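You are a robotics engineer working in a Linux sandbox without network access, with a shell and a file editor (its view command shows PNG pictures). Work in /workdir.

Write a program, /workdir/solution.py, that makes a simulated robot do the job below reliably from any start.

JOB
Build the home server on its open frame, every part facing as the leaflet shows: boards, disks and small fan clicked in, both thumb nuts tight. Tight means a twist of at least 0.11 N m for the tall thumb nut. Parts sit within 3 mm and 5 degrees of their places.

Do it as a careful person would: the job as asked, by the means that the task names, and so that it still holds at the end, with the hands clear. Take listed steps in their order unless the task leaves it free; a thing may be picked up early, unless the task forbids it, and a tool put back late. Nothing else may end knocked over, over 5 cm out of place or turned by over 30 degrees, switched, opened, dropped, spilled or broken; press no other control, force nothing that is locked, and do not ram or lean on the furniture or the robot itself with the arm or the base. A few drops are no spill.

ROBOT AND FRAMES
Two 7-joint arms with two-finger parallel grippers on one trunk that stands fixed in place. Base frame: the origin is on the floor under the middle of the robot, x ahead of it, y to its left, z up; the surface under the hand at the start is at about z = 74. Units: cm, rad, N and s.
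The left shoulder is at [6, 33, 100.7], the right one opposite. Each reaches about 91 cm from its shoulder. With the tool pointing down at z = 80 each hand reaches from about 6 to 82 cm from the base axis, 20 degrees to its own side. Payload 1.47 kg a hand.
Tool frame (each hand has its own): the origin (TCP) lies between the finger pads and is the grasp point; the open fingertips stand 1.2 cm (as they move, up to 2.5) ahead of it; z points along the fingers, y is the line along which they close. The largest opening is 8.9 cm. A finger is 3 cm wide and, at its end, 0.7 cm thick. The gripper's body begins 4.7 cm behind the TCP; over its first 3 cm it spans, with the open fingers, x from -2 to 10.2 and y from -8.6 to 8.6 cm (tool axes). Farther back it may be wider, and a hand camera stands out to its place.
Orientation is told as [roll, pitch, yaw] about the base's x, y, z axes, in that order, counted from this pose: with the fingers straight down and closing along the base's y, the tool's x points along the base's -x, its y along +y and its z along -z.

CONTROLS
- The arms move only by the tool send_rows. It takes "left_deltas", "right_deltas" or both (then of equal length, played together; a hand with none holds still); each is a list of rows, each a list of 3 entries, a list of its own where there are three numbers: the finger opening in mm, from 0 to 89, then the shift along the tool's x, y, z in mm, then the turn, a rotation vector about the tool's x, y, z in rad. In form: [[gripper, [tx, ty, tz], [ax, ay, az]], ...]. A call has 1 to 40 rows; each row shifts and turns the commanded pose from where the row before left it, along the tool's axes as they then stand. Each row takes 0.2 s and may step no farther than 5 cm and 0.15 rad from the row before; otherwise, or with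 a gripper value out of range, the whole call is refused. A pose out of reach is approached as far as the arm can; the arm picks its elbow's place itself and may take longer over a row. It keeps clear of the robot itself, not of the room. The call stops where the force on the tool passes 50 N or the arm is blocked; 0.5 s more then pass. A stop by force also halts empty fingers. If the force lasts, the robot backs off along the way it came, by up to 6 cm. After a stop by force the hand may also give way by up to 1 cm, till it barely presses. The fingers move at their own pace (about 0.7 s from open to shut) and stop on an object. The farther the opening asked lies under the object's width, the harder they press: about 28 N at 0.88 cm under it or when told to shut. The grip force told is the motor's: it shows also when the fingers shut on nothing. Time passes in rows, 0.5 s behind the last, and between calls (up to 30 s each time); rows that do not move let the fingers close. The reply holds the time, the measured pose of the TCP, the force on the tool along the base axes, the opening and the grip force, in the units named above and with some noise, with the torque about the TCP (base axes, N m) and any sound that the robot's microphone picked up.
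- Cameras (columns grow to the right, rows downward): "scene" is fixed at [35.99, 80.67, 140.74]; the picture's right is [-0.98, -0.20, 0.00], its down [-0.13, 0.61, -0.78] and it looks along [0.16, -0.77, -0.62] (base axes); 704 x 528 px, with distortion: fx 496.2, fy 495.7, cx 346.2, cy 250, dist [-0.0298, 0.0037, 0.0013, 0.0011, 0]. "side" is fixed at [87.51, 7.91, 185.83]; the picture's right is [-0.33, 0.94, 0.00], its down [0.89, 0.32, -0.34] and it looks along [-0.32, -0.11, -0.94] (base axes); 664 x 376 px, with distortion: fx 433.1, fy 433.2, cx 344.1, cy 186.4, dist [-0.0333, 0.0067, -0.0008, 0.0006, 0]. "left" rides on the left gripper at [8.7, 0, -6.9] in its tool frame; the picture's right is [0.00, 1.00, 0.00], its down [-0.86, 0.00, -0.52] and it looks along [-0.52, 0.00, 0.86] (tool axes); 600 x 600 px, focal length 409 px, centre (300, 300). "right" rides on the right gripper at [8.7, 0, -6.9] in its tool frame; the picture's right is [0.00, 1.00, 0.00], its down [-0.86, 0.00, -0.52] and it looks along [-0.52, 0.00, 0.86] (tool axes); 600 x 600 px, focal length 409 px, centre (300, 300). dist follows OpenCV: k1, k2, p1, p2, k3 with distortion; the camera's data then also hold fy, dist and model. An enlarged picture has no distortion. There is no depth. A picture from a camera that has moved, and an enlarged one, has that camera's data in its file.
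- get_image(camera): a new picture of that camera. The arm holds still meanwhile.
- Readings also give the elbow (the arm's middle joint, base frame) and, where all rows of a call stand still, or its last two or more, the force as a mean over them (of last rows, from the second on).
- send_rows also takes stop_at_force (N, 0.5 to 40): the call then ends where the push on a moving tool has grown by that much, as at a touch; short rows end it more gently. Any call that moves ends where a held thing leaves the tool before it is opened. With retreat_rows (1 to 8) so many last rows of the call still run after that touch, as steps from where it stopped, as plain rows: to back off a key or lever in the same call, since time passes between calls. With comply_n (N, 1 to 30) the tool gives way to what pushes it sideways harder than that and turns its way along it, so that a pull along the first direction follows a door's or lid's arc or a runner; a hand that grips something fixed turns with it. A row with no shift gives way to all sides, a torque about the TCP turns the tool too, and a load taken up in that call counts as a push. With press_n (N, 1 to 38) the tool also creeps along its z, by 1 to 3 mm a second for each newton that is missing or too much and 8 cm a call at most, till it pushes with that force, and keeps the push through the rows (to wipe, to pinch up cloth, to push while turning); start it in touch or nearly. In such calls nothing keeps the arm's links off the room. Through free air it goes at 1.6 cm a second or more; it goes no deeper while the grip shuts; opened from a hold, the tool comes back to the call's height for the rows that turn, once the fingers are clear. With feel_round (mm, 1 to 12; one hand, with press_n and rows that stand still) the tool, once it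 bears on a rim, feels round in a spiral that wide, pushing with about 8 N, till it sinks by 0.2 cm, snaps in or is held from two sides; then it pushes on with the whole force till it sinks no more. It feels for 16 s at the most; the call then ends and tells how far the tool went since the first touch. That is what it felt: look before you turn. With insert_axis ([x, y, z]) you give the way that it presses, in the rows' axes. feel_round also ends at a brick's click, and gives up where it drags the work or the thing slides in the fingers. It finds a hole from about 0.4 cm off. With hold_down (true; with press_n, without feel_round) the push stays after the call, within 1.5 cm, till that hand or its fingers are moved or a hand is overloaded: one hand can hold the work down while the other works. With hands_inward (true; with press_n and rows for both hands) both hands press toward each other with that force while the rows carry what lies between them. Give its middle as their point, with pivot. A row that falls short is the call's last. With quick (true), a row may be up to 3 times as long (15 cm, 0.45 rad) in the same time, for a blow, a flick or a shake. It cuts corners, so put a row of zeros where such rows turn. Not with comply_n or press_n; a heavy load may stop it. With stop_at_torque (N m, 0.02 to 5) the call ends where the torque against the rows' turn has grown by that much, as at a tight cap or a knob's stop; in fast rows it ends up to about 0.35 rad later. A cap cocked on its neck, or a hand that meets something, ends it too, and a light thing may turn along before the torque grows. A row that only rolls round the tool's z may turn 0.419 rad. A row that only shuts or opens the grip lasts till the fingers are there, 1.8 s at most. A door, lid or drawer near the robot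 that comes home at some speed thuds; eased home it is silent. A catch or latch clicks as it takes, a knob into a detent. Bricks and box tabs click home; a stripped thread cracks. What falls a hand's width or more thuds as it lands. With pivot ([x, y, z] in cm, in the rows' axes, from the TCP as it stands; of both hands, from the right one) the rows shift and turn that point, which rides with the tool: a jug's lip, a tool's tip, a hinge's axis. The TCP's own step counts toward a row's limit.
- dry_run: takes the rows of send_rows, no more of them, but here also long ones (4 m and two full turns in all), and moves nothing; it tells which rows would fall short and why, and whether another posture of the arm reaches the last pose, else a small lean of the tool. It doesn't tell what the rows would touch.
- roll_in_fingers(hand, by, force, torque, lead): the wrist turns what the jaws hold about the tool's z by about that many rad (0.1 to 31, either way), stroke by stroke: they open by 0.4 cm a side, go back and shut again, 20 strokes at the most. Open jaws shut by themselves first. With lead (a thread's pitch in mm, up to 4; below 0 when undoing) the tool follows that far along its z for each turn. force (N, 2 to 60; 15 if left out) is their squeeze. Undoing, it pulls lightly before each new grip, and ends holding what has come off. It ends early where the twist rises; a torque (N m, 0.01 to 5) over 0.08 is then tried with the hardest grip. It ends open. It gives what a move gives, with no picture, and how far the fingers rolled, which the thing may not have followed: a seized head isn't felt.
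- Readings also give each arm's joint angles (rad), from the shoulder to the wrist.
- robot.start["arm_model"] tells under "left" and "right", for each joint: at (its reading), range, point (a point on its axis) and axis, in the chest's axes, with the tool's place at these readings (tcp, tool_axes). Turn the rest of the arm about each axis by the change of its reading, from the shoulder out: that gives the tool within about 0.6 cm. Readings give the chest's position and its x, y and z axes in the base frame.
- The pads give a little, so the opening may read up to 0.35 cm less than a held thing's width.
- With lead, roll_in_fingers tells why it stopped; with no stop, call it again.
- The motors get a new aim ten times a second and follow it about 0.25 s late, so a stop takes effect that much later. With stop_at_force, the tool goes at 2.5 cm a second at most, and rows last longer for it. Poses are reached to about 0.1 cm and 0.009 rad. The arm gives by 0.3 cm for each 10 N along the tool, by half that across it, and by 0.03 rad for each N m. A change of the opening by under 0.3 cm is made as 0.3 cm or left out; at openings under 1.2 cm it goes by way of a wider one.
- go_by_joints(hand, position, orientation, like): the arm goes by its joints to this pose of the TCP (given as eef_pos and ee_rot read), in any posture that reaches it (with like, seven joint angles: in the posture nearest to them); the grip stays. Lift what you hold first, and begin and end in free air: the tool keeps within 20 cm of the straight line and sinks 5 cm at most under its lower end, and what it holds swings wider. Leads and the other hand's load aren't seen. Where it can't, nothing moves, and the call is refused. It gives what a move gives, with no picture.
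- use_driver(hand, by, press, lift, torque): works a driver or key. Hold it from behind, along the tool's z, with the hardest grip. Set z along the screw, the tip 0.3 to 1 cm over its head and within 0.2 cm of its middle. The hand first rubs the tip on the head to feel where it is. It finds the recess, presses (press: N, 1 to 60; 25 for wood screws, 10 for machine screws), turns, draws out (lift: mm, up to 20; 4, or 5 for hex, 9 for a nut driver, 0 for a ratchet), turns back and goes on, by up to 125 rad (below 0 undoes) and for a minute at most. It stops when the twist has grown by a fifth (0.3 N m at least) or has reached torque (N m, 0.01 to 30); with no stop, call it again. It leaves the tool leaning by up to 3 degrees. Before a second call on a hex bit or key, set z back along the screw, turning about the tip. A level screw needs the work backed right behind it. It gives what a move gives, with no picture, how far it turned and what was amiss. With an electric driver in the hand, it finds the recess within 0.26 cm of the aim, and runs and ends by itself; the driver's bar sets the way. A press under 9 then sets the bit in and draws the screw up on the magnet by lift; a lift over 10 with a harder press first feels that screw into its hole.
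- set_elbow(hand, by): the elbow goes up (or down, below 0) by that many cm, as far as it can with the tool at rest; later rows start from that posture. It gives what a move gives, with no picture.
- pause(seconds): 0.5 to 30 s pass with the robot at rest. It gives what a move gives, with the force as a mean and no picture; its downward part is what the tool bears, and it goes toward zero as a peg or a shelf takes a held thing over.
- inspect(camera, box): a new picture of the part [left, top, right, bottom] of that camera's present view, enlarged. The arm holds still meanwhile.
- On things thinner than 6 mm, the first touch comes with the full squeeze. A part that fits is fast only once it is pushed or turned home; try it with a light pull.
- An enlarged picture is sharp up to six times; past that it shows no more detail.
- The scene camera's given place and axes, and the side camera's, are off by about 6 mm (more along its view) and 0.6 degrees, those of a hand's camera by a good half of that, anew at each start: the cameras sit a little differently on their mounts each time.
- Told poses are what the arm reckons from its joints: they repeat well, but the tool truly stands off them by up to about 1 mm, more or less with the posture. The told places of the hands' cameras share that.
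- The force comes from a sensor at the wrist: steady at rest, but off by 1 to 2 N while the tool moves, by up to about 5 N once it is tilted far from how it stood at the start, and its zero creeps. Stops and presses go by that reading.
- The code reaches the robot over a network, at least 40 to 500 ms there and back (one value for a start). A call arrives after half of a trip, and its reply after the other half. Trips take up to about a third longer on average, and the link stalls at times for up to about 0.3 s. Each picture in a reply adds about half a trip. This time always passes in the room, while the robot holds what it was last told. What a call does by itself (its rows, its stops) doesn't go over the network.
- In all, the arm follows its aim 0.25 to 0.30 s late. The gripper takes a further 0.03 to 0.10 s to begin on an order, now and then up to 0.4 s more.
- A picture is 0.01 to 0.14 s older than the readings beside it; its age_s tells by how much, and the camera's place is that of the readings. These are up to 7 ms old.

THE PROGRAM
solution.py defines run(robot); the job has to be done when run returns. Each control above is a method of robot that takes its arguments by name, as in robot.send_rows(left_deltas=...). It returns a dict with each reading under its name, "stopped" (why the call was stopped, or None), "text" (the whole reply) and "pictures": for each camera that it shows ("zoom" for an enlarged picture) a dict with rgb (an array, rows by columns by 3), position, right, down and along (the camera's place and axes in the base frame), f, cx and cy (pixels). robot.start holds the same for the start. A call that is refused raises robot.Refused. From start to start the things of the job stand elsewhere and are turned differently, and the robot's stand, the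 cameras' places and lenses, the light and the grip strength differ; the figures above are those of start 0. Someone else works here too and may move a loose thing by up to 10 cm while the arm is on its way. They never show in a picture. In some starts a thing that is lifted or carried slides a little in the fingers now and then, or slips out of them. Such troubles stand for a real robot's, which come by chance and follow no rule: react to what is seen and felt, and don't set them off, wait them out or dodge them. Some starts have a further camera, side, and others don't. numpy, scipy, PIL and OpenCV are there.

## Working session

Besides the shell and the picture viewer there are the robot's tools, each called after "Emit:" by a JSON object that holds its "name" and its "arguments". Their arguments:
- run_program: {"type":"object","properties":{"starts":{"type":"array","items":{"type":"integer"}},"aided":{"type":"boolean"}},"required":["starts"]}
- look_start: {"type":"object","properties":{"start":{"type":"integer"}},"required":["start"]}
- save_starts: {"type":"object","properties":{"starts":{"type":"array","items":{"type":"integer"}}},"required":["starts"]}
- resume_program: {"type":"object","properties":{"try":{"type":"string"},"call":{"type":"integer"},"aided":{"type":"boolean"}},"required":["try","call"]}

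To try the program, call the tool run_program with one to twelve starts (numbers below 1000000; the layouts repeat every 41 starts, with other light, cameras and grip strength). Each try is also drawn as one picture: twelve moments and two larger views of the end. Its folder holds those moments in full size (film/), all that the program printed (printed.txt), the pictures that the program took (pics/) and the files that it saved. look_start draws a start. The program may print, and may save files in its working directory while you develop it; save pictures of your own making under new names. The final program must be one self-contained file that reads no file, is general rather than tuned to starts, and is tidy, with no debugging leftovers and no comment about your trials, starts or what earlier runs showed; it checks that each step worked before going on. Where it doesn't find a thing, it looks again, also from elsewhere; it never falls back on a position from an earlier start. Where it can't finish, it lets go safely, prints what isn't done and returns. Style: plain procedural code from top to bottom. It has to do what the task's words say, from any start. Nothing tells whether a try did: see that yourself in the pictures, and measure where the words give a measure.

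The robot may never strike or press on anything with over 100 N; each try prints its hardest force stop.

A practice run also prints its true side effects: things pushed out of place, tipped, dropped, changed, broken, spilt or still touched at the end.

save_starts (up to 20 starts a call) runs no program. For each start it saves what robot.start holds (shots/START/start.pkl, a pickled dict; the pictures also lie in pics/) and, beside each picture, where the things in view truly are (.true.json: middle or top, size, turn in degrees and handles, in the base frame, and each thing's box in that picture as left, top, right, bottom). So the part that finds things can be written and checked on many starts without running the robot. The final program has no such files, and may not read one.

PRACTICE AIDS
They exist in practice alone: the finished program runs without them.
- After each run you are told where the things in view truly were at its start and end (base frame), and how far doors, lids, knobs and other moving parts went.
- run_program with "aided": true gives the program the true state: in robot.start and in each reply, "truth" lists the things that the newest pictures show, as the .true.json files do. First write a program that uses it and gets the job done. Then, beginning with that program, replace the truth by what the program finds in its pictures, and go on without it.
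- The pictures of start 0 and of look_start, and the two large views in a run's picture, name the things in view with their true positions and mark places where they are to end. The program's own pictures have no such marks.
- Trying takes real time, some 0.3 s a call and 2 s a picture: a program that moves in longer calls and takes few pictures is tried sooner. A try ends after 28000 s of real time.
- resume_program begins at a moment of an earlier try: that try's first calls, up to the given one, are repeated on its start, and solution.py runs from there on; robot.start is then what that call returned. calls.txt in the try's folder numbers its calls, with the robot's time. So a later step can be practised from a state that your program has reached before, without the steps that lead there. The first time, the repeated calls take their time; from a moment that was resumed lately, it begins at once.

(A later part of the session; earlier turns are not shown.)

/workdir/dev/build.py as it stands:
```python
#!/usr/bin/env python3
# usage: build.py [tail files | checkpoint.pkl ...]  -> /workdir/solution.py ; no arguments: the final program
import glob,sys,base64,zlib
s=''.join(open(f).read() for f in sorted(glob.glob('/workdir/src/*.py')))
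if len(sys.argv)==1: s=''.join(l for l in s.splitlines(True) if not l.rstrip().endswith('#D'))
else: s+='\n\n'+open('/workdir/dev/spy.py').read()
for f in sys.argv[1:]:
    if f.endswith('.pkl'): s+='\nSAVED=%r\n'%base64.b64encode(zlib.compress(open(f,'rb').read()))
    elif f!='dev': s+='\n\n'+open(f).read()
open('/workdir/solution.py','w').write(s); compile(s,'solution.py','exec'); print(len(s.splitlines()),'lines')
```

```bash
cd /workdir && for r in runs/0{17,18,19,20}_*; do grep -n "TROUBLE.*slipped\|DROP" $r/log.txt | while IFS= read -r line; do n=$(echo "$line" | cut -d: -f2 | cut -d' ' -f1); k=$(echo "$line" | awk '{print $4}'); echo "== $r $line" | cut -c1-160; awk -v n=$n '$1==n' $r/calls.log | sed 's/{.*}//' | cut -c1-130; ln=$(echo "$line" | cut -d: -f1); tail -n +$ln $r/log.txt | grep -A1 -m1 "   level" | tail -1 | cut -c1-150; done; done
```

```text
== runs/017_start10 286:474 1096 TROUBLE disk the disk slipped out of the fingers
474 1096.2 go_by_joints right  [63.54, -12.64, 93.66] [0.7, 0.6, -1.7] [0.0, 0.1, 0.0] 0.0 stopped (right hand): the held thing le
== runs/017_start10 298:520 1197 TROUBLE disk the disk slipped out of the fingers
520 1197.3 send_rows right  [68.75, -27.08, 78.57] [0.2, 0.4, -0.7] [-0.05, 0.04, 0.0] 5.48 stopped in row 7 (right hand): the hel
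== runs/017_start4 245:390 1070 TROUBLE disk the disk slipped out of the fingers
390 1070.4 go_by_joints right  [66.25, 4.65, 92.35] [0.0, 0.7, -0.6] [-0.07, 0.0, -0.03] 0.0 stopped (right hand): the held thing 
== runs/018_start0 48:98 217 DROP seat processor [60.81  2.08 79.96]
98 217.1 send_rows left  [60.83, 2.08, 82.31] [-0.1, 0.1, -0.7] [-0.01, -0.02, 0.0] 3.99 None | left joints allow a turn about the
136 290 found processor 0.51 [80.58 33.17 74.36] yaw -90.7 tilt 0.0 False
== runs/018_start0 49:100 221 TROUBLE processor the processor slipped out of the fingers
100 220.6 send_rows left  [60.86, 2.07, 82.3] [0.1, 0.1, 0.2] [-0.02, 0.01, 0.0] 2.42 None | left joints allow a turn about the to
136 290 found processor 0.51 [80.58 33.17 74.36] yaw -90.7 tilt 0.0 False
== runs/018_start0 210:365 813 DROP lift disk [ 44.99 -42.05  85.09]
365 813.0 send_rows right  [44.94, -42.05, 88.9] [0.1, -0.2, -0.6] [0.03, 0.03, 0.0] 0.66 None | right joints allow a turn about t
403 880 found disk 0.53 [ 45.03 -42.08  78.1 ] yaw -89.1 tilt 0.0 False
== runs/018_start0 211:367 817 TROUBLE disk the disk slipped out of the fingers
367 816.8 send_rows right  [44.95, -42.07, 88.9] [0.1, -0.1, -0.1] [0.01, 0.02, -0.01] 0.0 None | right joints allow a turn about 
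403 880 found disk 0.53 [ 45.03 -42.08  78.1 ] yaw -89.1 tilt 0.0 False
== runs/018_start0 252:433 969 DROP lift disk [ 44.98 -37.84  85.14]
433 969.2 send_rows right  [44.91, -37.85, 88.95] [0.4, 0.3, -0.5] [-0.04, 0.07, 0.0] 0.66 None | right joints allow a turn about 
471 1041 found disk 0.56 [ 44.88 -37.84  78.1 ] yaw 90.9 tilt 0.0 False
== runs/018_start0 253:435 973 TROUBLE disk the disk slipped out of the fingers
435 972.8 send_rows right  [44.92, -37.85, 88.93] [0.3, 0.3, -0.3] [-0.04, 0.05, 0.0] 0.0 None | right joints allow a turn about t
471 1041 found disk 0.56 [ 44.88 -37.84  78.1 ] yaw 90.9 tilt 0.0 False
== runs/018_start0 294:507 1139 DROP seat power supply [ 56.21 -17.28  83.43]
507 1138.8 send_rows right  [56.11, -17.25, 86.79] [0.1, 0.1, -6.4] [-0.02, 0.04, 0.0] 4.03 None | right joints allow a turn about
545 1214 found power supply 0.73 [ 56.13 -17.22  78.88] yaw -96.6 tilt 0.0 False
== runs/018_start0 295:509 1142 TROUBLE power supply the power supply slipped out of the fingers
509 1142.5 send_rows right  [56.08, -17.22, 86.86] [0.5, 0.3, -0.1] [-0.03, 0.08, -0.01] 2.52 None | right joints allow a turn abo
545 1214 found power supply 0.73 [ 56.13 -17.22  78.88] yaw -96.6 tilt 0.0 False
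== runs/018_start1 71:125 251 DROP swing memory [56.18  2.21 87.53]
125 251.3 go_by_joints right  [56.17, 2.16, 90.16] [0.6, 0.4, -1.1] [-0.05, 0.1, -0.01] 0.68 None | 
165 328 found memory 0.72 [56.77  0.75 76.05] yaw -75.5 tilt 88.1 True
== runs/018_start1 72:127 255 TROUBLE memory the memory slipped out of the fingers
127 254.7 send_rows right  [56.15, 2.18, 90.14] [0.6, 0.1, -0.8] [-0.01, 0.1, 0.0] 0.0 None | right joints allow a turn about the 
165 328 found memory 0.72 [56.77  0.75 76.05] yaw -75.5 tilt 88.1 True
== runs/018_start1 222:398 949 DROP lift nut [51.14 43.24 83.15]
398 948.6 send_rows left  [51.06, 43.31, 86.54] [0.1, -0.1, 0.1] [0.02, 0.06, 0.0] 1.64 None | left joints allow a turn about the 
436 1021 found nut 0.64 [51.03 43.26 76.1 ] yaw -0.0 tilt 0.0 False
== runs/018_start1 223:400 952 TROUBLE nut the nut slipped out of the fingers
400 952.2 send_rows left  [51.06, 43.31, 86.51] [0.3, 0.1, 0.3] [-0.02, 0.08, 0.01] 0.0 None | left joints allow a turn about the 
436 1021 found nut 0.64 [51.03 43.26 76.1 ] yaw -0.0 tilt 0.0 False
== runs/018_start1 266:468 1242 DROP swing small fan [55.58 36.51 85.72]
468 1242.1 go_by_joints left  [56.8, 36.7, 88.1] [0.0, 0.1, 0.1] [-0.02, 0.02, 0.01] 5.01 None | 
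506 1314 found small fan 0.65 [56.59 36.65 74.71] yaw -2.9 tilt 0.0 False
== runs/018_start1 267:470 1246 TROUBLE small fan the small fan slipped out of the fingers
470 1246.3 send_rows left  [56.8, 36.54, 88.1] [0.2, -0.3, 0.3] [0.04, 0.04, 0.0] 3.48 None | left joints allow a turn about the t
506 1314 found small fan 0.65 [56.59 36.65 74.71] yaw -2.9 tilt 0.0 False
== runs/018_start1 356:642 1572 DROP seat disk [55.34  0.66 83.4 ]
642 1571.8 send_rows right  [55.31, 0.64, 87.18] [0.5, -0.2, -1.2] [0.02, 0.07, 0.02] 0.68 None | right joints allow a turn about 
681 1649 found disk 0.43 [55.43  0.46 78.1 ] yaw -91.7 tilt 0.0 False
== runs/018_start1 357:644 1575 TROUBLE disk the disk slipped out of the fingers
644 1575.2 send_rows right  [55.35, 0.65, 87.2] [0.3, 0.1, -0.6] [-0.02, 0.06, 0.02] 0.0 None | right joints allow a turn about th
681 1649 found disk 0.43 [55.43  0.46 78.1 ] yaw -91.7 tilt 0.0 False
== runs/018_start1 417:741 1795 DROP lift large fan [ 73.42 -23.8   84.93]
741 1794.8 send_rows right  [72.66, -25.48, 89.26] [0.7, 0.2, -1.7] [0.04, 0.04, 0.09] 2.48 None | right joints allow a turn about
779 1858 found large fan 0.77 [ 77.6  -31.14  75.25] yaw 28.5 tilt 90.0 False
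== runs/018_start1 418:743 1798 TROUBLE large fan the large fan slipped out of the fingers
743 1798.2 send_rows right  [72.66, -25.5, 89.24] [0.8, -0.1, -1.0] [0.1, 0.04, 0.11] 1.0 None | right joints allow a turn about t
779 1858 found large fan 0.77 [ 77.6  -31.14  75.25] yaw 28.5 tilt 90.0 False
== runs/018_start1 454:823 1983 DROP lift large fan [ 60.19 -23.34  84.87]
823 1983.0 send_rows right  [60.46, -24.62, 89.11] [0.0, -0.7, -1.5] [0.11, -0.01, 0.01] 2.48 None | right joints allow a turn abo
861 2049 found large fan 0.72 [ 63.28 -24.12  75.25] yaw 112.5 tilt 90.0 False
== runs/018_start1 455:825 1987 TROUBLE large fan the large fan slipped out of the fingers
825 1986.6 send_rows right  [60.44, -24.63, 89.19] [0.1, -0.5, -0.2] [0.07, 0.0, 0.02] 1.0 None | right joints allow a turn about 
861 2049 found large fan 0.72 [ 63.28 -24.12  75.25] yaw 112.5 tilt 90.0 False
== runs/018_start11 25:60 127 DROP lift board [38.77 63.88 82.76]
60 126.8 send_rows left  [35.91, 57.14, 85.32] [0.6, -0.1, -3.2] [-0.1, 0.11, -0.01] 2.41 None | left joints allow a turn about th
99 191 found board 0.83 [38.91 63.89 75.74] yaw 67.0 tilt 0.0 True
== runs/018_start11 26:62 130 TROUBLE board the board slipped out of the fingers
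62 130.1 send_rows left  [35.92, 57.14, 85.33] [0.5, -0.3, 0.1] [0.04, 0.07, 0.0] 0.94 None | left joints allow a turn about the t
99 191 found board 0.83 [38.91 63.89 75.74] yaw 67.0 tilt 0.0 True
== runs/018_start11 50:109 238 TROUBLE board the board slipped out of the fingers
109 238.1 send_rows left  [51.45, 24.68, 88.58] [0.4, -0.3, 0.5] [0.04, 0.06, -0.01] 0.97 stopped in row 1 (left hand): the held t
147 309 found board 0.67 [51.16 17.47 77.82] yaw -94.0 tilt 2.9 True
== runs/018_start11 144:254 504 DROP swing memory [42.26 -7.1  88.54]
254 503.9 go_by_joints right  [43.44, -6.98, 91.82] [0.3, 0.2, -0.1] [-0.02, 0.04, -0.01] 0.68 None | 
293 563 found memory 0.71 [42.83 -5.73 74.35] yaw 174.3 tilt 90.0 False
== runs/018_start11 145:256 507 TROUBLE memory the memory slipped out of the fingers
256 507.0 send_rows right  [43.43, -7.0, 91.82] [0.0, 0.0, 0.0] [-0.01, -0.01, -0.01] 0.0 None | right joints allow a turn about t
293 563 found memory 0.71 [42.83 -5.73 74.35] yaw 174.3 tilt 90.0 False
== runs/018_start11 205:370 768 TROUBLE cooler the cooler slipped out of the fingers
370 768.4 send_rows left  [36.78, 52.27, 88.67] [0.5, -0.1, 0.2] [0.02, 0.05, -0.03] 4.07 stopped in row 2 (left hand): the held t
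406 830 found cooler 0.75 [38.05 63.01 75.78] yaw 51.4 tilt 180.0 False
== runs/018_start11 259:485 990 DROP seat nut [49.17 18.27 83.95]
485 989.8 send_rows left  [49.24, 18.26, 87.42] [0.6, -0.2, -0.3] [0.04, 0.06, -0.02] 1.58 None | left joints allow a turn about t
523 1054 found nut 0.51 [76.42 25.36 74.82] yaw -85.9 tilt 90.0 False
== runs/018_start11 260:487 993 TROUBLE nut the nut slipped out of the fingers
487 993.1 send_rows left  [49.23, 18.24, 87.3] [0.6, -0.3, 0.0] [0.04, 0.07, -0.01] 0.0 None | left joints allow a turn about the 
523 1054 found nut 0.51 [76.42 25.36 74.82] yaw -85.9 tilt 90.0 False
== runs/018_start11 431:762 1673 DROP seat disk [50.01  3.55 83.49]
762 1672.8 send_rows right  [49.83, 3.54, 87.55] [0.6, -0.3, -0.3] [0.02, 0.08, 0.02] 0.68 None | right joints allow a turn about 
802 1746 found disk 0.47 [50.35  3.57 79.3 ] yaw -93.8 tilt 12.7 True
== runs/018_start11 432:764 1676 TROUBLE disk the disk slipped out of the fingers
764 1675.9 send_rows right  [49.82, 3.53, 87.55] [0.7, -0.4, 0.1] [0.05, 0.09, 0.01] 0.0 None | right joints allow a turn about th
802 1746 found disk 0.47 [50.35  3.57 79.3 ] yaw -93.8 tilt 12.7 True
== runs/018_start11 471:835 1836 DROP lift power supply [77.29 -9.1  85.01]
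835 1835.8 send_rows right  [77.14, -9.07, 88.39] [0.7, -0.6, -5.8] [0.08, 0.09, 0.02] 4.03 None | right joints allow a turn about
873 1893 found power supply 0.7 [ 77.84 -15.48  76.  ] yaw -6.8 tilt 90.0 False
== runs/018_start11 472:837 1839 TROUBLE power supply the power supply slipped out of the fingers
837 1839.1 send_rows right  [77.09, -9.11, 88.42] [0.5, -0.2, 0.4] [0.02, 0.06, 0.01] 2.52 None | right joints allow a turn about 
873 1893 found power supply 0.7 [ 77.84 -15.48  76.  ] yaw -6.8 tilt 90.0 False
== runs/018_start11 536:951 2066 DROP seat large fan [62.14 11.67 84.35]
951 2066.1 send_rows right  [62.18, 11.53, 88.56] [0.5, -0.5, -0.5] [0.05, 0.06, 0.02] 2.48 None | right joints allow a turn about
990 2134 found large fan 0.74 [62.2  11.12 79.96] yaw -93.3 tilt 19.8 True
== runs/018_start11 537:953 2069 TROUBLE large fan the large fan slipped out of the fingers
953 2069.4 send_rows right  [62.25, 11.48, 88.55] [0.4, -0.3, -0.1] [0.04, 0.04, 0.01] 1.01 None | right joints allow a turn about
990 2134 found large fan 0.74 [62.2  11.12 79.96] yaw -93.3 tilt 19.8 True
== runs/018_start14 47:100 197 DROP seat processor [68.83 15.47 79.93]
100 196.6 send_rows left  [68.81, 15.47, 82.25] [-0.4, -0.5, -0.1] [0.07, -0.06, 0.01] 4.0 None | left joints allow a turn about t
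138 260 found processor 0.51 [70.46 15.72 76.85] yaw -115.7 tilt 9.4 True
== runs/018_start14 48:102 200 TROUBLE processor the processor slipped out of the fingers
102 199.8 send_rows left  [68.8, 15.48, 82.24] [-0.5, -0.3, 0.2] [0.04, -0.08, 0.01] 2.4 None | left joints allow a turn about the
138 260 found processor 0.51 [70.46 15.72 76.85] yaw -115.7 tilt 9.4 True
== runs/018_start14 98:167 334 DROP lift memory [ 52.59 -15.58  83.32]
167 333.5 send_rows left  [52.73, -15.59, 86.15] [-0.3, 0.0, -0.3] [0.01, -0.05, 0.01] 0.67 None | left joints allow a turn about 
204 388 found memory 0.7 [ 52.63 -15.6   76.3 ] yaw -96.0 tilt 0.0 False
== runs/018_start14 99:169 336 TROUBLE memory the memory slipped out of the fingers
169 336.5 send_rows left  [52.73, -15.59, 86.14] [-0.4, 0.0, 0.3] [0.01, -0.06, 0.01] 0.0 None | left joints allow a turn about th
204 388 found memory 0.7 [ 52.63 -15.6   76.3 ] yaw -96.0 tilt 0.0 False
== runs/018_start14 177:289 544 DROP swing cooler [66.91 25.91 86.92]
289 543.6 go_by_joints left  [66.99, 25.93, 88.92] [-0.9, -1.1, -1.6] [0.12, -0.1, 0.0] 5.6 None | 
327 605 found cooler 0.67 [52.92 34.06 75.77] yaw -67.4 tilt 0.0 False
== runs/018_start14 178:291 547 TROUBLE cooler the cooler slipped out of the fingers
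291 547.0 send_rows left  [66.97, 26.02, 88.93] [-0.5, -0.6, 0.4] [0.08, -0.07, 0.01] 4.03 None | left joints allow a turn about t
327 605 found cooler 0.67 [52.92 34.06 75.77] yaw -67.4 tilt 0.0 False
== runs/018_start14 264:443 951 TROUBLE nut the nut slipped out of the fingers
443 950.7 send_rows left  [47.24, -0.01, 86.58] [-0.6, -0.6, 0.7] [0.09, -0.09, 0.0] 0.0 stopped in row 11 (left hand): the held t
479 1011 found nut 0.7 [46.92 -1.8  74.82] yaw -15.6 tilt 90.0 False
== runs/018_start14 386:661 1460 DROP swing disk [64.95 -4.71 88.99]
661 1460.0 go_by_joints right  [64.94, -4.67, 92.77] [-0.5, 0.2, -1.4] [-0.03, -0.09, -0.02] 0.67 None | 
699 1520 found disk 0.76 [62.56 -7.99 74.93] yaw 83.2 tilt 95.7 True
== runs/018_start14 387:663 1463 TROUBLE disk the disk slipped out of the fingers
663 1463.0 send_rows right  [64.96, -4.64, 92.81] [-0.3, 0.1, -1.1] [-0.01, -0.07, -0.01] 0.0 None | right joints allow a turn abo
699 1520 found disk 0.76 [62.56 -7.99 74.93] yaw 83.2 tilt 95.7 True
== runs/018_start14 445:772 1671 DROP lift large fan [ 76.85 -26.13  84.91]
772 1670.8 send_rows right  [77.03, -26.03, 88.31] [0.4, -0.3, -2.1] [0.07, 0.04, 0.04] 8.0 None | right joints allow a turn about
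810 1729 found large fan 0.84 [ 77.56 -27.84  78.  ] yaw 109.1 tilt 0.0 False
== runs/018_start14 446:774 1674 TROUBLE large fan the large fan slipped out of the fingers
774 1673.8 send_rows right  [77.04, -26.03, 88.29] [0.6, -0.1, -1.1] [0.04, 0.07, 0.04] 6.48 None | right joints allow a turn abou
810 1729 found large fan 0.84 [ 77.56 -27.84  78.  ] yaw 109.1 tilt 0.0 False
== runs/018_start14 487:862 1854 DROP swing large fan [52.92  5.9  88.54]
862 1854.3 go_by_joints right  [52.88, 5.91, 92.43] [-0.2, 0.7, -1.9] [-0.1, -0.04, -0.01] 2.48 None | 
902 1924 found large fan 0.75 [51.88  9.33 76.11] yaw 33.0 tilt 90.1 True
== runs/018_start14 488:864 1858 TROUBLE large fan the large fan slipped out of the fingers
864 1857.5 send_rows right  [52.88, 5.9, 92.42] [-0.1, 0.7, -1.2] [-0.12, -0.02, -0.01] 0.99 None | right joints allow a turn abou
902 1924 found large fan 0.75 [51.88  9.33 76.11] yaw 33.0 tilt 90.1 True
== runs/018_start15 45:100 219 DROP lift processor [39.42 33.19 82.41]
100 218.7 send_rows left  [39.46, 33.16, 84.7] [0.0, -0.2, -0.5] [0.02, 0.01, 0.0] 3.99 None | left joints allow a turn about the 
138 293 found processor 0.81 [39.6  33.3  75.35] yaw -124.1 tilt 0.0 False
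== runs/018_start15 46:102 222 TROUBLE processor the processor slipped out of the fingers
102 222.5 send_rows left  [39.47, 33.16, 84.69] [0.0, -0.1, 0.2] [0.0, 0.0, 0.0] 2.42 None | left joints allow a turn about the to
138 293 found processor 0.81 [39.6  33.3  75.35] yaw -124.1 tilt 0.0 False
== runs/018_start15 131:240 496 TROUBLE cooler the cooler slipped out of the fingers
240 496.4 send_rows left  [45.25, 43.05, 84.87] [-0.3, 0.0, -0.2] [-0.01, -0.04, 0.01] 4.09 stopped in row 11 (left hand): the hel
276 570 found cooler 0.65 [43.66 42.93 75.77] yaw 88.0 tilt 0.0 False
== runs/018_start15 177:333 713 TROUBLE nut the nut slipped out of the fingers
333 713.4 send_rows left  [39.45, -5.01, 82.75] [-0.4, 0.1, 0.4] [-0.03, -0.05, 0.0] 0.0 stopped in row 8 (left hand): the held th
368 777 found nut 0.66 [39.42 -5.03 76.1 ] yaw 180.0 tilt 0.0 False
== runs/018_start15 215:404 990 TROUBLE nut the nut slipped out of the fingers
404 989.5 go_by_joints left  [39.38, 4.45, 88.39] [-0.8, 0.1, -0.2] [-0.08, 0.0, 0.11] 0.0 stopped (left hand): the held thing lef
< truncated lines 162-341 >
..., 85.44] [-0.1, 0.2, -2.2] [-0.03, -0.03, -0.01] 5.6 None | left joints allow a turn about 
305 544 found cooler 0.42 [57.5  16.05 76.8 ] yaw 107.7 tilt 90.0 False
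== runs/018_start22 145:269 485 TROUBLE cooler the cooler slipped out of the fingers
269 484.6 send_rows left  [58.3, 15.7, 85.43] [-0.4, 0.1, -0.1] [-0.03, -0.06, -0.01] 4.05 None | left joints allow a turn about t
305 544 found cooler 0.42 [57.5  16.05 76.8 ] yaw 107.7 tilt 90.0 False
== runs/018_start22 233:423 954 DROP lift nut [37.52 37.64 81.79]
423 954.5 send_rows left  [37.43, 39.68, 84.14] [-0.1, 0.0, -0.8] [-0.07, -0.05, -0.02] 1.67 None | left joints allow a turn about
462 1018 found nut 0.74 [37.24 50.41 74.82] yaw -13.6 tilt 90.0 False
== runs/018_start22 234:425 958 TROUBLE nut the nut slipped out of the fingers
425 957.6 send_rows left  [37.43, 39.68, 84.14] [-0.1, 0.2, -0.8] [-0.12, -0.05, -0.02] 0.0 None | left joints allow a turn about 
462 1018 found nut 0.74 [37.24 50.41 74.82] yaw -13.6 tilt 90.0 False
== runs/018_start22 302:553 1324 DROP lift card [65.57 -6.44 81.66]
553 1323.6 send_rows right  [66.35, -5.73, 83.98] [-1.0, -1.1, 0.2] [0.08, -0.11, -0.06] 5.6 None | right joints allow a turn abou
591 1381 found card 0.77 [68.32 -5.44 74.68] yaw -73.6 tilt 90.9 True
== runs/018_start22 303:555 1327 TROUBLE card the card slipped out of the fingers
555 1326.7 send_rows right  [66.36, -5.73, 83.99] [-1.0, -1.0, 0.8] [0.06, -0.11, -0.06] 4.12 None | right joints allow a turn abo
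591 1381 found card 0.77 [68.32 -5.44 74.68] yaw -73.6 tilt 90.9 True
== runs/018_start22 476:902 1998 DROP swing disk [48.38 -9.65 90.12]
902 1997.5 go_by_joints right  [50.01, -11.4, 93.89] [-0.3, -0.8, -0.9] [0.11, -0.06, 0.0] 0.68 None | 
940 2056 found disk 0.68 [46.91 -7.46 77.53] yaw -129.6 tilt 0.1 True
== runs/018_start22 477:904 2001 TROUBLE disk the disk slipped out of the fingers
904 2000.6 send_rows right  [50.01, -11.41, 93.89] [-0.2, -0.5, -0.6] [0.08, -0.04, 0.0] 0.0 None | right joints allow a turn abou
940 2056 found disk 0.68 [46.91 -7.46 77.53] yaw -129.6 tilt 0.1 True
== runs/018_start22 584:1085 2333 DROP swing large fan [58.27 -9.05 88.53]
1085 2333.4 go_by_joints right  [58.31, -9.08, 92.38] [-0.6, 0.2, -1.5] [0.0, -0.12, 0.01] 2.49 None | 
1123 2387 found large fan 0.77 [56.64 -9.25 78.  ] yaw 130.2 tilt 0.0 False
== runs/018_start22 585:1087 2336 TROUBLE large fan the large fan slipped out of the fingers
1087 2336.5 send_rows right  [58.32, -9.12, 92.47] [-0.6, -0.3, -0.8] [0.06, -0.11, 0.01] 1.01 None | right joints allow a turn ab
1123 2387 found large fan 0.77 [56.64 -9.25 78.  ] yaw 130.2 tilt 0.0 False
== runs/018_start6 47:100 234 DROP swing processor [51.95 21.07 86.07]
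100 233.7 go_by_joints left  [51.98, 21.06, 88.38] [0.0, -0.1, -0.6] [0.01, -0.01, 0.01] 4.01 None | 
138 309 found processor 0.67 [52.65 14.12 76.81] yaw -71.7 tilt 6.7 True
== runs/018_start6 48:102 237 TROUBLE processor the processor slipped out of the fingers
102 237.3 send_rows left  [51.95, 21.09, 88.38] [0.1, -0.2, -0.2] [0.02, 0.01, 0.01] 2.39 None | left joints allow a turn about th
138 309 found processor 0.67 [52.65 14.12 76.81] yaw -71.7 tilt 6.7 True
== runs/018_start6 142:243 530 DROP lift cooler [42.77 43.9  82.75]
243 530.5 send_rows left  [42.67, 43.89, 85.18] [0.0, -0.7, -2.2] [0.12, -0.01, 0.0] 5.6 None | left joints allow a turn about the
281 604 found cooler 0.53 [41.54 38.32 76.57] yaw 71.2 tilt 180.0 False
== runs/018_start6 143:245 534 TROUBLE cooler the cooler slipped out of the fingers
245 534.4 send_rows left  [42.72, 43.91, 85.21] [0.0, -0.6, 0.1] [0.11, -0.02, 0.01] 4.08 None | left joints allow a turn about th
281 604 found cooler 0.53 [41.54 38.32 76.57] yaw 71.2 tilt 180.0 False
== runs/018_start6 238:423 1068 DROP swing nut [46.75 15.33 85.08]
423 1068.1 go_by_joints left  [46.62, 16.76, 87.2] [-0.2, -0.2, 0.1] [0.09, -0.03, 0.01] 1.67 None | 
463 1156 found nut 0.76 [42.85 24.22 74.82] yaw 87.1 tilt 90.0 False
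== runs/018_start6 239:425 1072 TROUBLE nut the nut slipped out of the fingers
425 1071.7 send_rows left  [46.64, 16.75, 87.2] [-0.5, -0.4, 0.4] [0.1, -0.08, -0.01] 0.0 None | left joints allow a turn about th
463 1156 found nut 0.76 [42.85 24.22 74.82] yaw 87.1 tilt 90.0 False
== runs/018_start6 320:599 1593 DROP swing card [ 56.09 -37.02  85.72]
599 1593.2 go_by_joints right  [57.22, -36.4, 87.82] [-0.8, 0.5, -0.5] [-0.06, -0.14, 0.06] 5.6 None | 
637 1667 found card 0.77 [ 57.61 -37.96  74.69] yaw -126.7 tilt 91.1 True
== runs/018_start6 321:601 1598 TROUBLE card the card slipped out of the fingers
601 1597.9 send_rows right  [57.29, -36.32, 87.84] [-0.8, 0.4, 0.0] [-0.05, -0.13, 0.06] 4.12 None | right joints allow a turn abo
637 1667 found card 0.77 [ 57.61 -37.96  74.69] yaw -126.7 tilt 91.1 True
== runs/018_start6 391:746 1924 DROP swing disk [56.12 -2.21 87.98]
746 1924.5 go_by_joints right  [56.14, -2.39, 92.1] [-1.3, -0.2, -1.0] [0.04, -0.2, 0.02] 0.68 None | 
785 2001 found disk 0.51 [55.31 -1.74 78.1 ] yaw -110.0 tilt 0.0 False
== runs/018_start6 392:748 1928 TROUBLE disk the disk slipped out of the fingers
748 1928.4 send_rows right  [56.13, -2.42, 92.17] [-1.3, 0.2, -0.1] [-0.01, -0.2, 0.02] 0.0 None | right joints allow a turn about
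785 2001 found disk 0.51 [55.31 -1.74 78.1 ] yaw -110.0 tilt 0.0 False
== runs/018_start6 451:848 2166 TROUBLE large fan the large fan slipped out of the fingers
848 2166.1 send_rows right  [77.1, -16.8, 88.34] [-1.5, 0.3, -0.5] [-0.02, -0.23, 0.0] 6.48 stopped in row 11 (right hand): the he
884 2236 found large fan 0.76 [ 70.56 -17.39  75.25] yaw 87.0 tilt 90.0 False
== runs/018_start6 464:893 2285 TROUBLE large fan the large fan slipped out of the fingers
893 2285.1 send_rows left  [71.8, -17.42, 82.97] [0.2, -1.0, 0.7] [0.14, 0.12, 0.1] 6.48 stopped in row 11 (left hand): the held t
930 2359 found large fan 0.76 [ 70.71 -17.51  75.25] yaw 90.1 tilt 90.0 False
== runs/018_start6 476:945 2420 TROUBLE large fan the large fan slipped out of the fingers
945 2420.0 send_rows left  [45.91, 37.12, 80.93] [0.9, 0.0, 0.1] [0.04, 0.07, 0.11] 6.48 stopped in row 3 (left hand): the held th
981 2492 found large fan 0.77 [39.69 40.69 75.25] yaw 59.9 tilt 90.0 False
== runs/018_start6 514:1030 2622 DROP swing large fan [67.41  3.37 88.55]
1030 2622.0 go_by_joints left  [67.4, 3.4, 92.78] [0.5, -0.9, -0.5] [0.18, 0.08, -0.01] 2.49 None | 
1068 2698 found large fan 0.85 [67.36 -4.13 78.8 ] yaw 100.0 tilt 0.0 False
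== runs/018_start6 515:1032 2626 TROUBLE large fan the large fan slipped out of the fingers
1032 2625.9 send_rows left  [67.4, 3.39, 92.76] [0.2, -0.7, 0.5] [0.16, 0.03, 0.0] 1.01 None | left joints allow a turn about the 
1068 2698 found large fan 0.85 [67.36 -4.13 78.8 ] yaw 100.0 tilt 0.0 False
== runs/018_start9 47:103 202 TROUBLE processor the processor slipped out of the fingers
103 201.5 send_rows left  [43.45, 31.56, 79.62] [0.4, 0.5, 0.8] [-0.08, 0.06, 0.01] 2.44 stopped in row 6 (left hand): the held th
140 262 found processor 0.76 [43.49 31.56 75.36] yaw -113.6 tilt 0.0 False
== runs/018_start9 88:174 330 DROP lift memory [ 48.23 -15.73  83.34]
174 330.3 send_rows right  [48.24, -15.71, 86.05] [-0.6, -0.2, -0.4] [0.03, -0.06, 0.0] 0.68 None | right joints allow a turn abou
212 389 found memory 0.71 [ 48.32 -15.66  76.3 ] yaw -91.2 tilt 0.0 False
== runs/018_start9 89:176 334 TROUBLE memory the memory slipped out of the fingers
176 333.5 send_rows right  [48.24, -15.71, 86.07] [-0.6, -0.1, -0.1] [0.02, -0.06, 0.0] 0.0 None | right joints allow a turn about
212 389 found memory 0.71 [ 48.32 -15.66  76.3 ] yaw -91.2 tilt 0.0 False
== runs/018_start9 128:245 461 DROP swing memory [56.2  -9.84 87.64]
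245 460.9 go_by_joints right  [56.25, -9.8, 90.95] [-0.8, -0.3, -0.2] [0.05, -0.1, 0.01] 0.68 None | 
283 522 found memory 0.72 [56.57 -8.06 76.14] yaw -32.8 tilt 85.3 True
== runs/018_start9 129:247 464 TROUBLE memory the memory slipped out of the fingers
247 464.1 send_rows right  [56.27, -9.8, 90.98] [-0.7, -0.4, 0.2] [0.06, -0.09, 0.01] 0.0 None | right joints allow a turn about t
283 522 found memory 0.72 [56.57 -8.06 76.14] yaw -32.8 tilt 85.3 True
== runs/018_start9 200:364 684 TROUBLE nut the nut slipped out of the fingers
364 683.5 send_rows left  [40.89, 1.58, 79.14] [0.2, 1.4, 0.7] [-0.21, 0.04, -0.04] 0.0 stopped in row 6 (left hand): the held thi
402 747 found nut 0.7 [41.99  3.01 74.82] yaw -34.9 tilt 90.0 False
== runs/018_start9 227:434 818 DROP swing nut [55.82  8.26 86.65]
434 818.4 go_by_joints left  [55.85, 8.32, 90.05] [0.6, 0.8, -0.1] [-0.12, 0.08, 0.01] 1.6 None | 
475 895 MISSED nut 0.32 [63.11  1.28 75.62] yaw -116.1 tilt 90.0 False
== runs/018_start9 228:436 822 TROUBLE nut the nut slipped out of the fingers
436 821.8 send_rows left  [55.85, 8.32, 90.05] [0.7, 0.7, 0.0] [-0.1, 0.08, 0.01] 0.0 None | left joints allow a turn about the to
475 895 MISSED nut 0.32 [63.11  1.28 75.62] yaw -116.1 tilt 90.0 False
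== runs/018_start9 300:572 1159 DROP lift nut [44.02 -4.58 83.07]
572 1158.8 send_rows left  [43.88, -4.6, 86.52] [0.9, 0.9, 0.4] [-0.13, 0.14, 0.0] 1.6 None | left joints allow a turn about the t
611 1228 found nut 0.69 [43.85 -4.6  76.1 ] yaw -0.0 tilt 0.0 False
== runs/018_start9 301:574 1162 TROUBLE nut the nut slipped out of the fingers
574 1162.0 send_rows left  [43.88, -4.61, 86.51] [0.9, 0.9, 0.7] [-0.14, 0.14, 0.01] 0.0 None | left joints allow a turn about the
611 1228 found nut 0.69 [43.85 -4.6  76.1 ] yaw -0.0 tilt 0.0 False
== runs/018_start9 319:621 1266 TROUBLE nut the nut slipped out of the fingers
621 1265.5 send_rows left  [43.86, -4.58, 90.05] [0.1, 1.1, 0.3] [-0.14, 0.01, 0.0] 0.68 None | left joints allow a turn about the
655 1317 found nut 0.67 [40.56 -2.14 74.82] yaw -150.1 tilt 90.0 False
== runs/018_start9 429:832 1766 DROP swing disk [ 56.77 -14.67  89.33]
832 1765.7 go_by_joints right  [56.72, -14.54, 93.1] [-0.8, -1.0, -0.5] [0.13, -0.09, 0.01] 0.68 None | 
870 1828 found disk 0.77 [ 57.02 -19.16  75.84] yaw 179.2 tilt 63.1 True
== runs/018_start9 430:834 1769 TROUBLE disk the disk slipped out of the fingers
834 1768.9 send_rows right  [56.71, -14.54, 93.15] [-0.9, -1.0, 0.0] [0.13, -0.11, 0.01] 0.0 None | right joints allow a turn abou
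870 1828 found disk 0.77 [ 57.02 -19.16  75.84] yaw 179.2 tilt 63.1 True
== runs/018_start9 463:938 1998 TROUBLE disk the disk slipped out of the fingers
938 1997.7 send_rows left  [41.76, -2.87, 83.08] [1.1, 0.1, -0.2] [0.0, 0.15, -0.01] 5.48 stopped in row 11 (left hand): the held 
975 2062 found disk 0.87 [41.62 -1.04 74.35] yaw 37.0 tilt 90.0 False
== runs/018_start9 560:1106 2304 DROP lift large fan [ 61.01 -29.65  85.01]
1106 2303.5 send_rows right  [61.04, -30.0, 89.37] [-0.7, -0.7, 0.5] [-0.05, -0.05, -0.04] 2.48 None | right joints allow a turn a
1144 2364 found large fan 0.73 [ 68.98 -29.19  75.25] yaw 81.5 tilt 90.0 False
== runs/018_start9 561:1108 2307 TROUBLE large fan the large fan slipped out of the fingers
1108 2306.7 send_rows right  [60.95, -29.96, 89.36] [-0.6, -0.7, 1.3] [-0.04, -0.05, -0.02] 1.0 None | right joints allow a turn a
1144 2364 found large fan 0.73 [ 68.98 -29.19  75.25] yaw 81.5 tilt 90.0 False
== runs/019_start11 161:266 619 TROUBLE nut the nut slipped out of the fingers
266 619.0 go_by_joints left  [43.39, 19.17, 90.87] [0.6, -0.3, 0.3] [0.06, 0.05, -0.07] 0.0 stopped (left hand): the held thing le
302 681 found nut 0.72 [40.63 15.62 74.82] yaw -8.5 tilt 90.0 False
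== runs/019_start11 246:439 1102 TROUBLE card the card slipped out of the fingers
439 1101.5 go_by_joints left  [33.3, 11.72, 88.3] [0.4, -0.4, -0.3] [0.08, 0.05, 0.0] 4.1 stopped (left hand): the held thing left
476 1164 MISSED card 0.18 [23.63 -9.4  77.6 ] yaw 17.8 tilt 137.4 True
== runs/019_start25 45:83 193 TROUBLE processor the processor slipped out of the fingers
83 192.8 send_rows left  [34.11, 15.51, 80.68] [0.3, 0.0, 0.3] [0.0, 0.04, 0.0] 2.42 stopped in row 8 (left hand): the held thing 
119 258 found processor 0.78 [34.41 15.55 75.16] yaw -87.4 tilt 0.0 False
== runs/019_start4 158:278 602 TROUBLE nut the nut slipped out of the fingers
278 601.9 send_rows left  [51.72, 16.68, 86.38] [-0.7, 0.8, 1.5] [-0.11, -0.09, -0.01] 0.0 stopped in row 11 (left hand): the held
314 673 found nut 0.65 [51.73 16.73 76.11] yaw -1.1 tilt 0.7 False
== runs/020_start42 142:254 501 TROUBLE nut the nut slipped out of the fingers
254 501.0 go_by_joints right  [59.2, 7.3, 90.39] [1.9, -1.6, 1.1] [0.2, 0.24, -0.01] 0.0 stopped (right hand): the held thing left
308 599 found nut 0.36 [60.3   5.46 76.2 ] yaw 2.9 tilt 72.7 True
== runs/020_start42 357:654 1554 TROUBLE large fan the large fan slipped out of the fingers
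654 1554.1 send_rows left  [60.21, -22.8, 89.24] [0.0, -0.2, -0.9] [-0.04, -0.02, 0.0] 0.94 stopped in row 11 (left hand): the hel
705 1637 found large fan 0.6 [ 57.69 -24.9   75.25] yaw 108.9 tilt 90.0 False
== runs/020_start42 370:712 1682 TROUBLE large fan the large fan slipped out of the fingers
712 1681.7 send_rows right  [58.77, -24.45, 80.46] [-0.4, 0.2, 0.7] [-0.04, -0.02, 0.03] 6.48 stopped in row 9 (right hand): the h
766 1780 found large fan 0.6 [ 57.75 -25.25  75.25] yaw 108.3 tilt 90.0 False
== runs/020_start50 146:261 520 TROUBLE nut the nut slipped out of the fingers
261 519.9 go_by_joints left  [46.23, 27.78, 90.2] [-0.9, 2.6, -1.2] [-0.3, -0.04, 0.18] 0.0 stopped (left hand): the held thing le
313 613 found nut 0.36 [62.81  0.92 75.62] yaw -3.8 tilt 90.0 False
== runs/020_start61 71:144 289 TROUBLE memory the memory slipped out of the fingers
144 288.9 go_by_joints right  [47.01, -26.11, 89.9] [-0.4, 1.0, 0.0] [-0.04, -0.02, 0.0] 0.0 stopped (right hand): the held thing 
196 360 found memory 0.54 [ 45.   -29.06  75.87] yaw 101.4 tilt 43.0 True
== runs/020_start61 224:440 953 TROUBLE nut the nut slipped out of the fingers
440 952.6 send_rows right  [41.19, -10.94, 87.58] [0.0, 0.1, 0.5] [-0.04, -0.01, -0.04] 0.0 stopped in row 6 (right hand): the hel
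492 1028 found nut 0.69 [42.69 -8.26 74.82] yaw -143.0 tilt 90.0 False
== runs/020_start65 72:120 223 TROUBLE memory the memory slipped out of the fingers
120 223.4 send_rows right  [38.96, -32.36, 83.09] [0.4, -0.1, 0.1] [0.03, 0.04, -0.02] 0.0 stopped in row 9 (right hand): the held
172 293 found memory 0.69 [ 38.84 -32.32  76.24] yaw 94.6 tilt 0.4 False
== runs/020_start65 359:581 1246 TROUBLE large fan the large fan slipped out of the fingers
581 1246.3 go_by_joints right  [62.17, 0.09, 93.22] [-1.9, 3.5, -1.7] [-0.23, -0.14, 0.03] 1.0 stopped (right hand): the held thin
633 1314 found large fan 0.72 [74.75 -6.69 75.25] yaw 91.8 tilt 90.0 False
== runs/020_start67 105:187 403 TROUBLE memory the memory slipped out of the fingers
187 403.1 send_rows right  [59.76, 5.4, 81.83] [0.5, 0.0, 1.6] [0.02, 0.05, 0.0] 0.0 stopped in row 10 (right hand): the force on 
242 510 found memory 0.64 [59.62  5.34 77.56] yaw -86.5 tilt 0.0 False
```

```bash
cd /workdir && cat src/20_models* | sed -n 1,214p
```

```text
# ---------------------------------------------------------------- the shapes of the things
# Each thing is a set of boxes and upright cylinders. Its axes are those that it has in the
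# finished server: x to the right and y to the back in the leaflet's view from above.

# A material's look is told against the table's: red over green, yellow over blue and brightness
# (see opponent), each with its spread.
LOOKS = {
    'table': ((0, 0, -0.04), (0.05, 0.07, 0.22)), 'white': ((0.15, 0.2, 0.2), (0.06, 0.07, 0.1)),
    'black': ((0.14, 0.19, -0.55), (0.09, 0.1, 0.24)), 'green': ((-0.16, 0.2, -0.35), (0.14, 0.1, 0.28)),
    'teal': ((-0.38, -0.16, -0.22), (0.16, 0.12, 0.25)), 'red': ((0.85, 0.6, -0.4), (0.3, 0.2, 0.35)),
    'blue': ((-0.08, -0.38, -0.35), (0.12, 0.2, 0.3)), 'copper': ((0.56, 0.88, -0.38), (0.2, 0.33, 0.35)),
    'yellow': ((0.31, 1.35, -0.04), (0.1, 0.45, 0.22)), 'brass': ((0.29, 0.9, -0.1), (0.12, 0.4, 0.28)),
    'cream': ((0.17, 0.29, 0.17), (0.06, 0.08, 0.15)), 'grey': ((0.13, 0.18, -0.02), (0.06, 0.07, 0.13)),
    'pink': ((0.47, 0.3, 0.1), (0.1, 0.1, 0.2)), 'paper': ((0.17, 0.27, 0.1), (0.07, 0.1, 0.2)),
    'metal': ((0.14, 0.2, 0.08), (0.07, 0.09, 0.27)), 'unknown': ((0, 0, 0), (9, 9, 9)),
}
TABLE_LOOK = np.array([-0.15, -0.18, 2.44])
MATERIALS = list(LOOKS)
METAL, UNKNOWN = MATERIALS.index('metal'), MATERIALS.index('unknown')
COLOURS, COLOUR_SPREADS = np.array(list(LOOKS.values()), np.float32).transpose(1, 0, 2)


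def box(material, x, y, z, bevel=0.0):
    """Each of x, y is a (from, to) range or a half width."""
    x, y = [(-a, a) if np.isscalar(a) else sorted(a) for a in (x, y)]
    return [(MATERIALS.index(material), (x[0], y[0], z[0]), (x[1], y[1], z[1]), False, bevel)]


def cylinder(material, x, y, radius, z):
    return [(MATERIALS.index(material), (x - radius, y - radius, z[0]), (x + radius, y + radius, z[1]), True, 0.0)]


def mark(material, x, y, z):
    """A patch of colour on a face, whose outline is not exact."""
    return box(material, x, y, (z - 0.02, z + 0.01), None)


def guides(x, y, half_x, half_y, z, cheek, wall=0.3):
    """Two U-shaped guides that take the ends of a part; the halves are their outer measures."""
    solids = []
    for end in (-1, 1):
        for side in (-1, 1):
            if half_x > half_y:
                solids += box('black', (x + end * half_x, x + end * (half_x - cheek)),
                              (y + side * half_y, y + side * (half_y - wall)), z)
            else:
                solids += box('black', (x + side * half_x, x + side * (half_x - wall)),
                              (y + end * half_y, y + end * (half_y - cheek)), z)
        if half_x > half_y:
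            solids += box('black', (x + end * half_x, x + end * (half_x - wall)), (y - half_y, y + half_y), z)
        else:
            solids += box('black', (x - half_x, x + half_x), (y + end * half_y, y + end * (half_y - wall)), z)
    return solids


def edge_samples(solids, spacing):
    """Points along all edges: place, direction, both face normals, rounding radius and solid."""
    rows = []
    for index, (material, low, high, is_round, bevel) in enumerate(solids):
        if material == UNKNOWN or bevel is None:
            continue
        low, high = np.array(low, float), np.array(high, float)
        middle, half = (low + high) / 2, (high - low) / 2

        def along(axis):
            reach = half[axis] - bevel - 0.1
            count = int(min(2 * reach / spacing + 1, 24)) if reach > 0 else 0
            return [np.eye(3)[axis] * reach * ((2 * k + 1) / count - 1) for k in range(count)]

        if is_round:
            count = int(np.clip(6.3 * half[0] / spacing, 12, 28))
            for angle in np.arange(count) * 2 * np.pi / count:
                out = np.array([np.cos(angle), np.sin(angle), 0])
                for end in (-UP, UP):
                    rows.append(np.r_[middle + half * (out + end), np.cross(UP, out), out, end, 0, index])
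            for step in along(2):
                for way in (-UP, UP):
                    rows.append(np.r_[middle + step, way, np.zeros(6), half[0], index])
            continue
        for axis in range(3):
            for first in np.eye(3)[(axis + 1) % 3] * [[-1], [1]]:
                for second in np.eye(3)[(axis + 2) % 3] * [[-1], [1]]:
                    corner = middle + (half - bevel) * (first + second)
                    rows += [np.r_[corner + step, np.eye(3)[axis], first, second, bevel, index]
                             for step in along(axis)]
    return np.array(rows)


def shape(solids, spacing=None):
    material, low, high, is_round, _ = [np.array(column) for column in zip(*solids)]
    return dict(material=material, low=low.astype(float), high=high.astype(float), round=is_round,
                middle=(low.min(0) + high.max(0)) / 2, half=(high.max(0) - low.min(0)) / 2,
                edges=edge_samples(solids, spacing) if spacing else None)


BOARD_HOLES = [(-7.8, -7.8), (7.8, -7.8), (-5.0, 7.8), (2.8, 7.8)]
PLATE = 0.8
BOARD_AT = (-5.0, -2.2, 1.6)
STUDS = [(-0.8, -2.1), (-0.8, 6.5)]


def frame_solids():
    solids = box('white', 16.5, 11.25, (0.3, PLATE), 0.1) + box('unknown', 15, 10, (0, 0.3))
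    for x, y in BOARD_HOLES:
        solids += cylinder('brass', x + BOARD_AT[0], y + BOARD_AT[1], 0.4, (PLATE, BOARD_AT[2]))
    for x in (-10.0, 0.0):
        solids += guides(x, 9.3, 4.35, 1.6, (PLATE, 3.4), 1.1)
    for x in (6.0, 8.8):
        solids += guides(x, -2.5, 0.7, 5.35, (PLATE, 3.0), 1.1)
    return solids + guides(13.8, -2.5, 2.4, 7.9, (PLATE, 2.4), 1.5, 0.35)


def board_solids():
    solids = box('green', 8.5, 8.5, (0, 0.16)) + box('metal', (-8.5, -6.1), (-4.45, 6.75), (0.16, 3.35), 0.08)
    solids += box('cream', (-3.1, 1.5), (-0.1, 4.5), (0.16, 0.46))
    for x in (-3.13, 1.53):
        for y in (-0.13, 4.53):
            inward_x, inward_y = np.sign(-0.8 - x), np.sign(2.2 - y)
            solids += box('cream', (x, x + 0.9 * inward_x), (y, y + 0.3 * inward_y), (0.46, 0.86))
            solids += box('cream', (x, x + 0.3 * inward_x), (y, y + 0.9 * inward_y), (0.46, 0.86))
    for x in (4.7, 7.1):
        solids += box('black', (x - 0.4, x + 0.4), (-5.6, 8.0), (0.16, 0.86))
    solids += box('cream', (-4.8, 1.8), (-7.0, -6.2), (0.16, 0.86))
    solids += box('black', (-5.0, 2.5), (-5.0, -3.6), (0.16, 0.56)) + box('black', (4.5, 6.6), (-8.0, -6.6), (0.16, 0.46))
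    for x, y in STUDS:
        solids += cylinder('black', x, y, 0.6, (0.16, 1.7)) + cylinder('metal', x, y, 0.2, (1.7, 3.1))
    return solids + box('unknown', (-5.7, -5.1), (-2.3, 6.0), (0.16, 0.95))


SHAPES = {
    'frame': shape(frame_solids(), 0.35),
    'board': shape(board_solids(), 0.3),
    'processor': shape(box('green', 2.0, 2.0, (0, 0.2)) + box('metal', 1.93, 1.93, (0.2, 0.7), 0.08)
                       + mark('yellow', (-1.8, -1.0), (-1.8, -1.0), 0.7), 0.15),
    'memory': shape(box('red', 0.35, 6.65, (0.6, 3.4), 0.08) + box('brass', 0.08, 6.5, (0, 0.6)), 0.15),
    'cooler': shape(box('copper', 2.75, 2.55, (0.8, 3.2)) + box('metal', 0.8, 5.1, (0.6, 0.78))
                    + box('unknown', 1.8, 1.8, (0, 0.6)) + box('black', (2.55, 2.8), 1.5, (3.2, 3.55))
                    + box('black', (-2.8, -2.55), 1.5, (3.2, 3.55)), 0.15),
    'nut': shape(cylinder('metal', 0, 0, 0.74, (0, 0.2)) + cylinder('metal', 0, 0, 0.45, (0.2, 2.8))
                 + cylinder('metal', 0, 0, 0.82, (2.8, 4.2)), 0.1),
    'small fan': shape(box('black', 2.5, 2.5, (0, 1.4)) + mark('copper', 1.6, 1.6, 1.4)
                       + mark('black', 0.75, 0.75, 1.401), 0.15),
    'card': shape(box('teal', 4.5, 0.08, (0.6, 5.6)) + box('brass', 3.0, 0.1, (0, 0.6))
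                  + box('black', (-1.8, 2.4), 0.62, (2.2, 5.4)) + box('metal', (-4.5, -2.8), 0.75, (2.4, 4.0))
                  + box('metal', (-4.6, -4.5), 0.9, (1.0, 6.6)), 0.15),
    'disk': shape(box('blue', 0.35, 5.0, (0, 7.0), 0.1) + box('white', 0.351, 4.0, (2.8, 6.1), None), 0.2),
    'power supply': shape(box('grey', 2.0, 7.5, (0, 8.15), 0.1) + box('yellow', 1.4, (-6.85, -4.05), (8.15, 8.16)), 0.2),
    'large fan': shape(box('black', 4.0, 1.25, (0, 8.0)) + box('unknown', 2.9, 1.251, (1.1, 6.9)), 0.2),
    'leaflet': shape(box('paper', 21.0, (0, 0.3), (0.5, 30.3)), 1.0),
    'leaflet stand': shape(box('paper', 21.0, (0, 0.3), (0.5, 30.3)) + box('unknown', 22.5, (0.3, 24.0), (0, 27.0))),
    'leaflet foot': shape(box('paper', 21.0, (0, 0.3), (0.5, 9.0)), 1.0),
    'holder': shape(box('black', 10.0, 7.5, (0, 0.6), 0.12) + box('black', 0.45, 2.8, (0.6, 2.0))
                    + sum((guides(x, 0, 0.7, 7.0, (0.6, 2.4), 1.45) for x in (-8.4, -4.2)), [])
                    + sum((guides(x, 0, 0.7, 5.35, (0.6, 2.4), 1.45) for x in (4.2, 8.4)), []), 0.4),
}
SYMMETRY = {'memory': 2, 'cooler': 2, 'small fan': 4, 'disk': 2, 'large fan': 2, 'nut': 12}


def fingertip(opening):
    """How far the fingertips stand ahead of the TCP: they swing on a parallelogram."""
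    return np.sqrt(5.5 ** 2 - (opening / 2 - 0.9) ** 2) - 3.0


def hand_shape(opening, swell=0.0):
    tip, inner = fingertip(opening), opening / 2
    solids = (box('unknown', 2.7, 5.1, (-8.0, -4.7)) + box('unknown', (-5.7, 3.8), 5.4, (-17.0, -8.0))
              + box('unknown', (7.3, 11.0), 1.6, (-9.8, -6.3)) + box('unknown', (3.8, 7.3), 0.8, (-12.5, -7.8)))
    for side in (-1, 1):
        for width, start, thick, z in [(1.6, 0, 0.7, (tip - 1.0, tip)), (1.6, 0, 1.3, (tip - 4.0, tip - 1.0)),
                                       (1.6, 0.2, 3.2, (tip - 5.4, tip - 4.0)),
                                       (1.2, 0.2, min(5.3, 8.6 - inner), (-8.0, tip - 5.4))]:
            solids += box('unknown', width + swell, (side * (inner + start - swell), side * (inner + thick + swell)),
                          (z[0], z[1] + swell))
    return shape(solids)


def thing(kind, T=np.eye(4), own_shape=None):
    return dict(kind=kind, shape=own_shape or SHAPES[kind], T=T, mounted=[], uneven=kind in ('board', 'card'))


def group_of(item):
    return [item] + item['mounted']


def put_at(item, T):
    """Notes a new pose for a thing and for all that is mounted on it."""
    change = T @ inverse(item['T'])
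    for each in item['mounted']:
        each['T'] = change @ each['T']
    item['T'] = T


def copy_at(item, T):
    twin = dict(item, mounted=[dict(each) for each in item['mounted']])
    put_at(twin, T)
    return twin


def among(item, things):
    return any(item is each for each in things)


def without(things, *some):
    return [each for each in things if not among(each, some)]


def corners_of(item):
    return apply(item['T'], corners(item['shape']))


def middle_of(item):
    return apply(item['T'], item['shape']['middle'])
```

```bash
cd /workdir && python3 dev/build.py && wc solution.py && awk 'length>130{c++} END{print c+0, "lines over 130"}' solution.py && grep -n "#D\|note(\|snap(\|STATE\|keep_views\|told_pose\|open(" solution.py | head; python3 - <<'E'
import ast,re
src=open('/workdir/solution.py').read()
t=ast.parse(src)
names=[]
for n in t.body:
    if isinstance(n,(ast.FunctionDef,ast.ClassDef)): names.append(n.name)
    elif isinstance(n,ast.Assign):
        for tg in n.targets:
            names+= [x.id for x in ast.walk(tg) if isinstance(x,ast.Name)]
    elif isinstance(n,(ast.Import,ast.ImportFrom)):
        names+=[(a.asname or a.name) for a in n.names]
for n in names:
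    if len(re.findall(r'\b'+n+r'\b',src))<2: print('unused',n)
# unused locals
for f in ast.walk(t):
    if isinstance(f,ast.FunctionDef):
        st={x.id for x in ast.walk(f) if isinstance(x,ast.Name) and isinstance(x.ctx,ast.Store)}|{a.arg for a in f.args.args}
        ld={x.id for x in ast.walk(f) if isinstance(x,ast.Name) and isinstance(x.ctx,ast.Load)}
        u=[x for x in st-ld if x!='_']
        if u: print(f.name,u)
E
```

```text
2069 lines
  2069  13216 103649 solution.py
3 lines over 130
unused run
```

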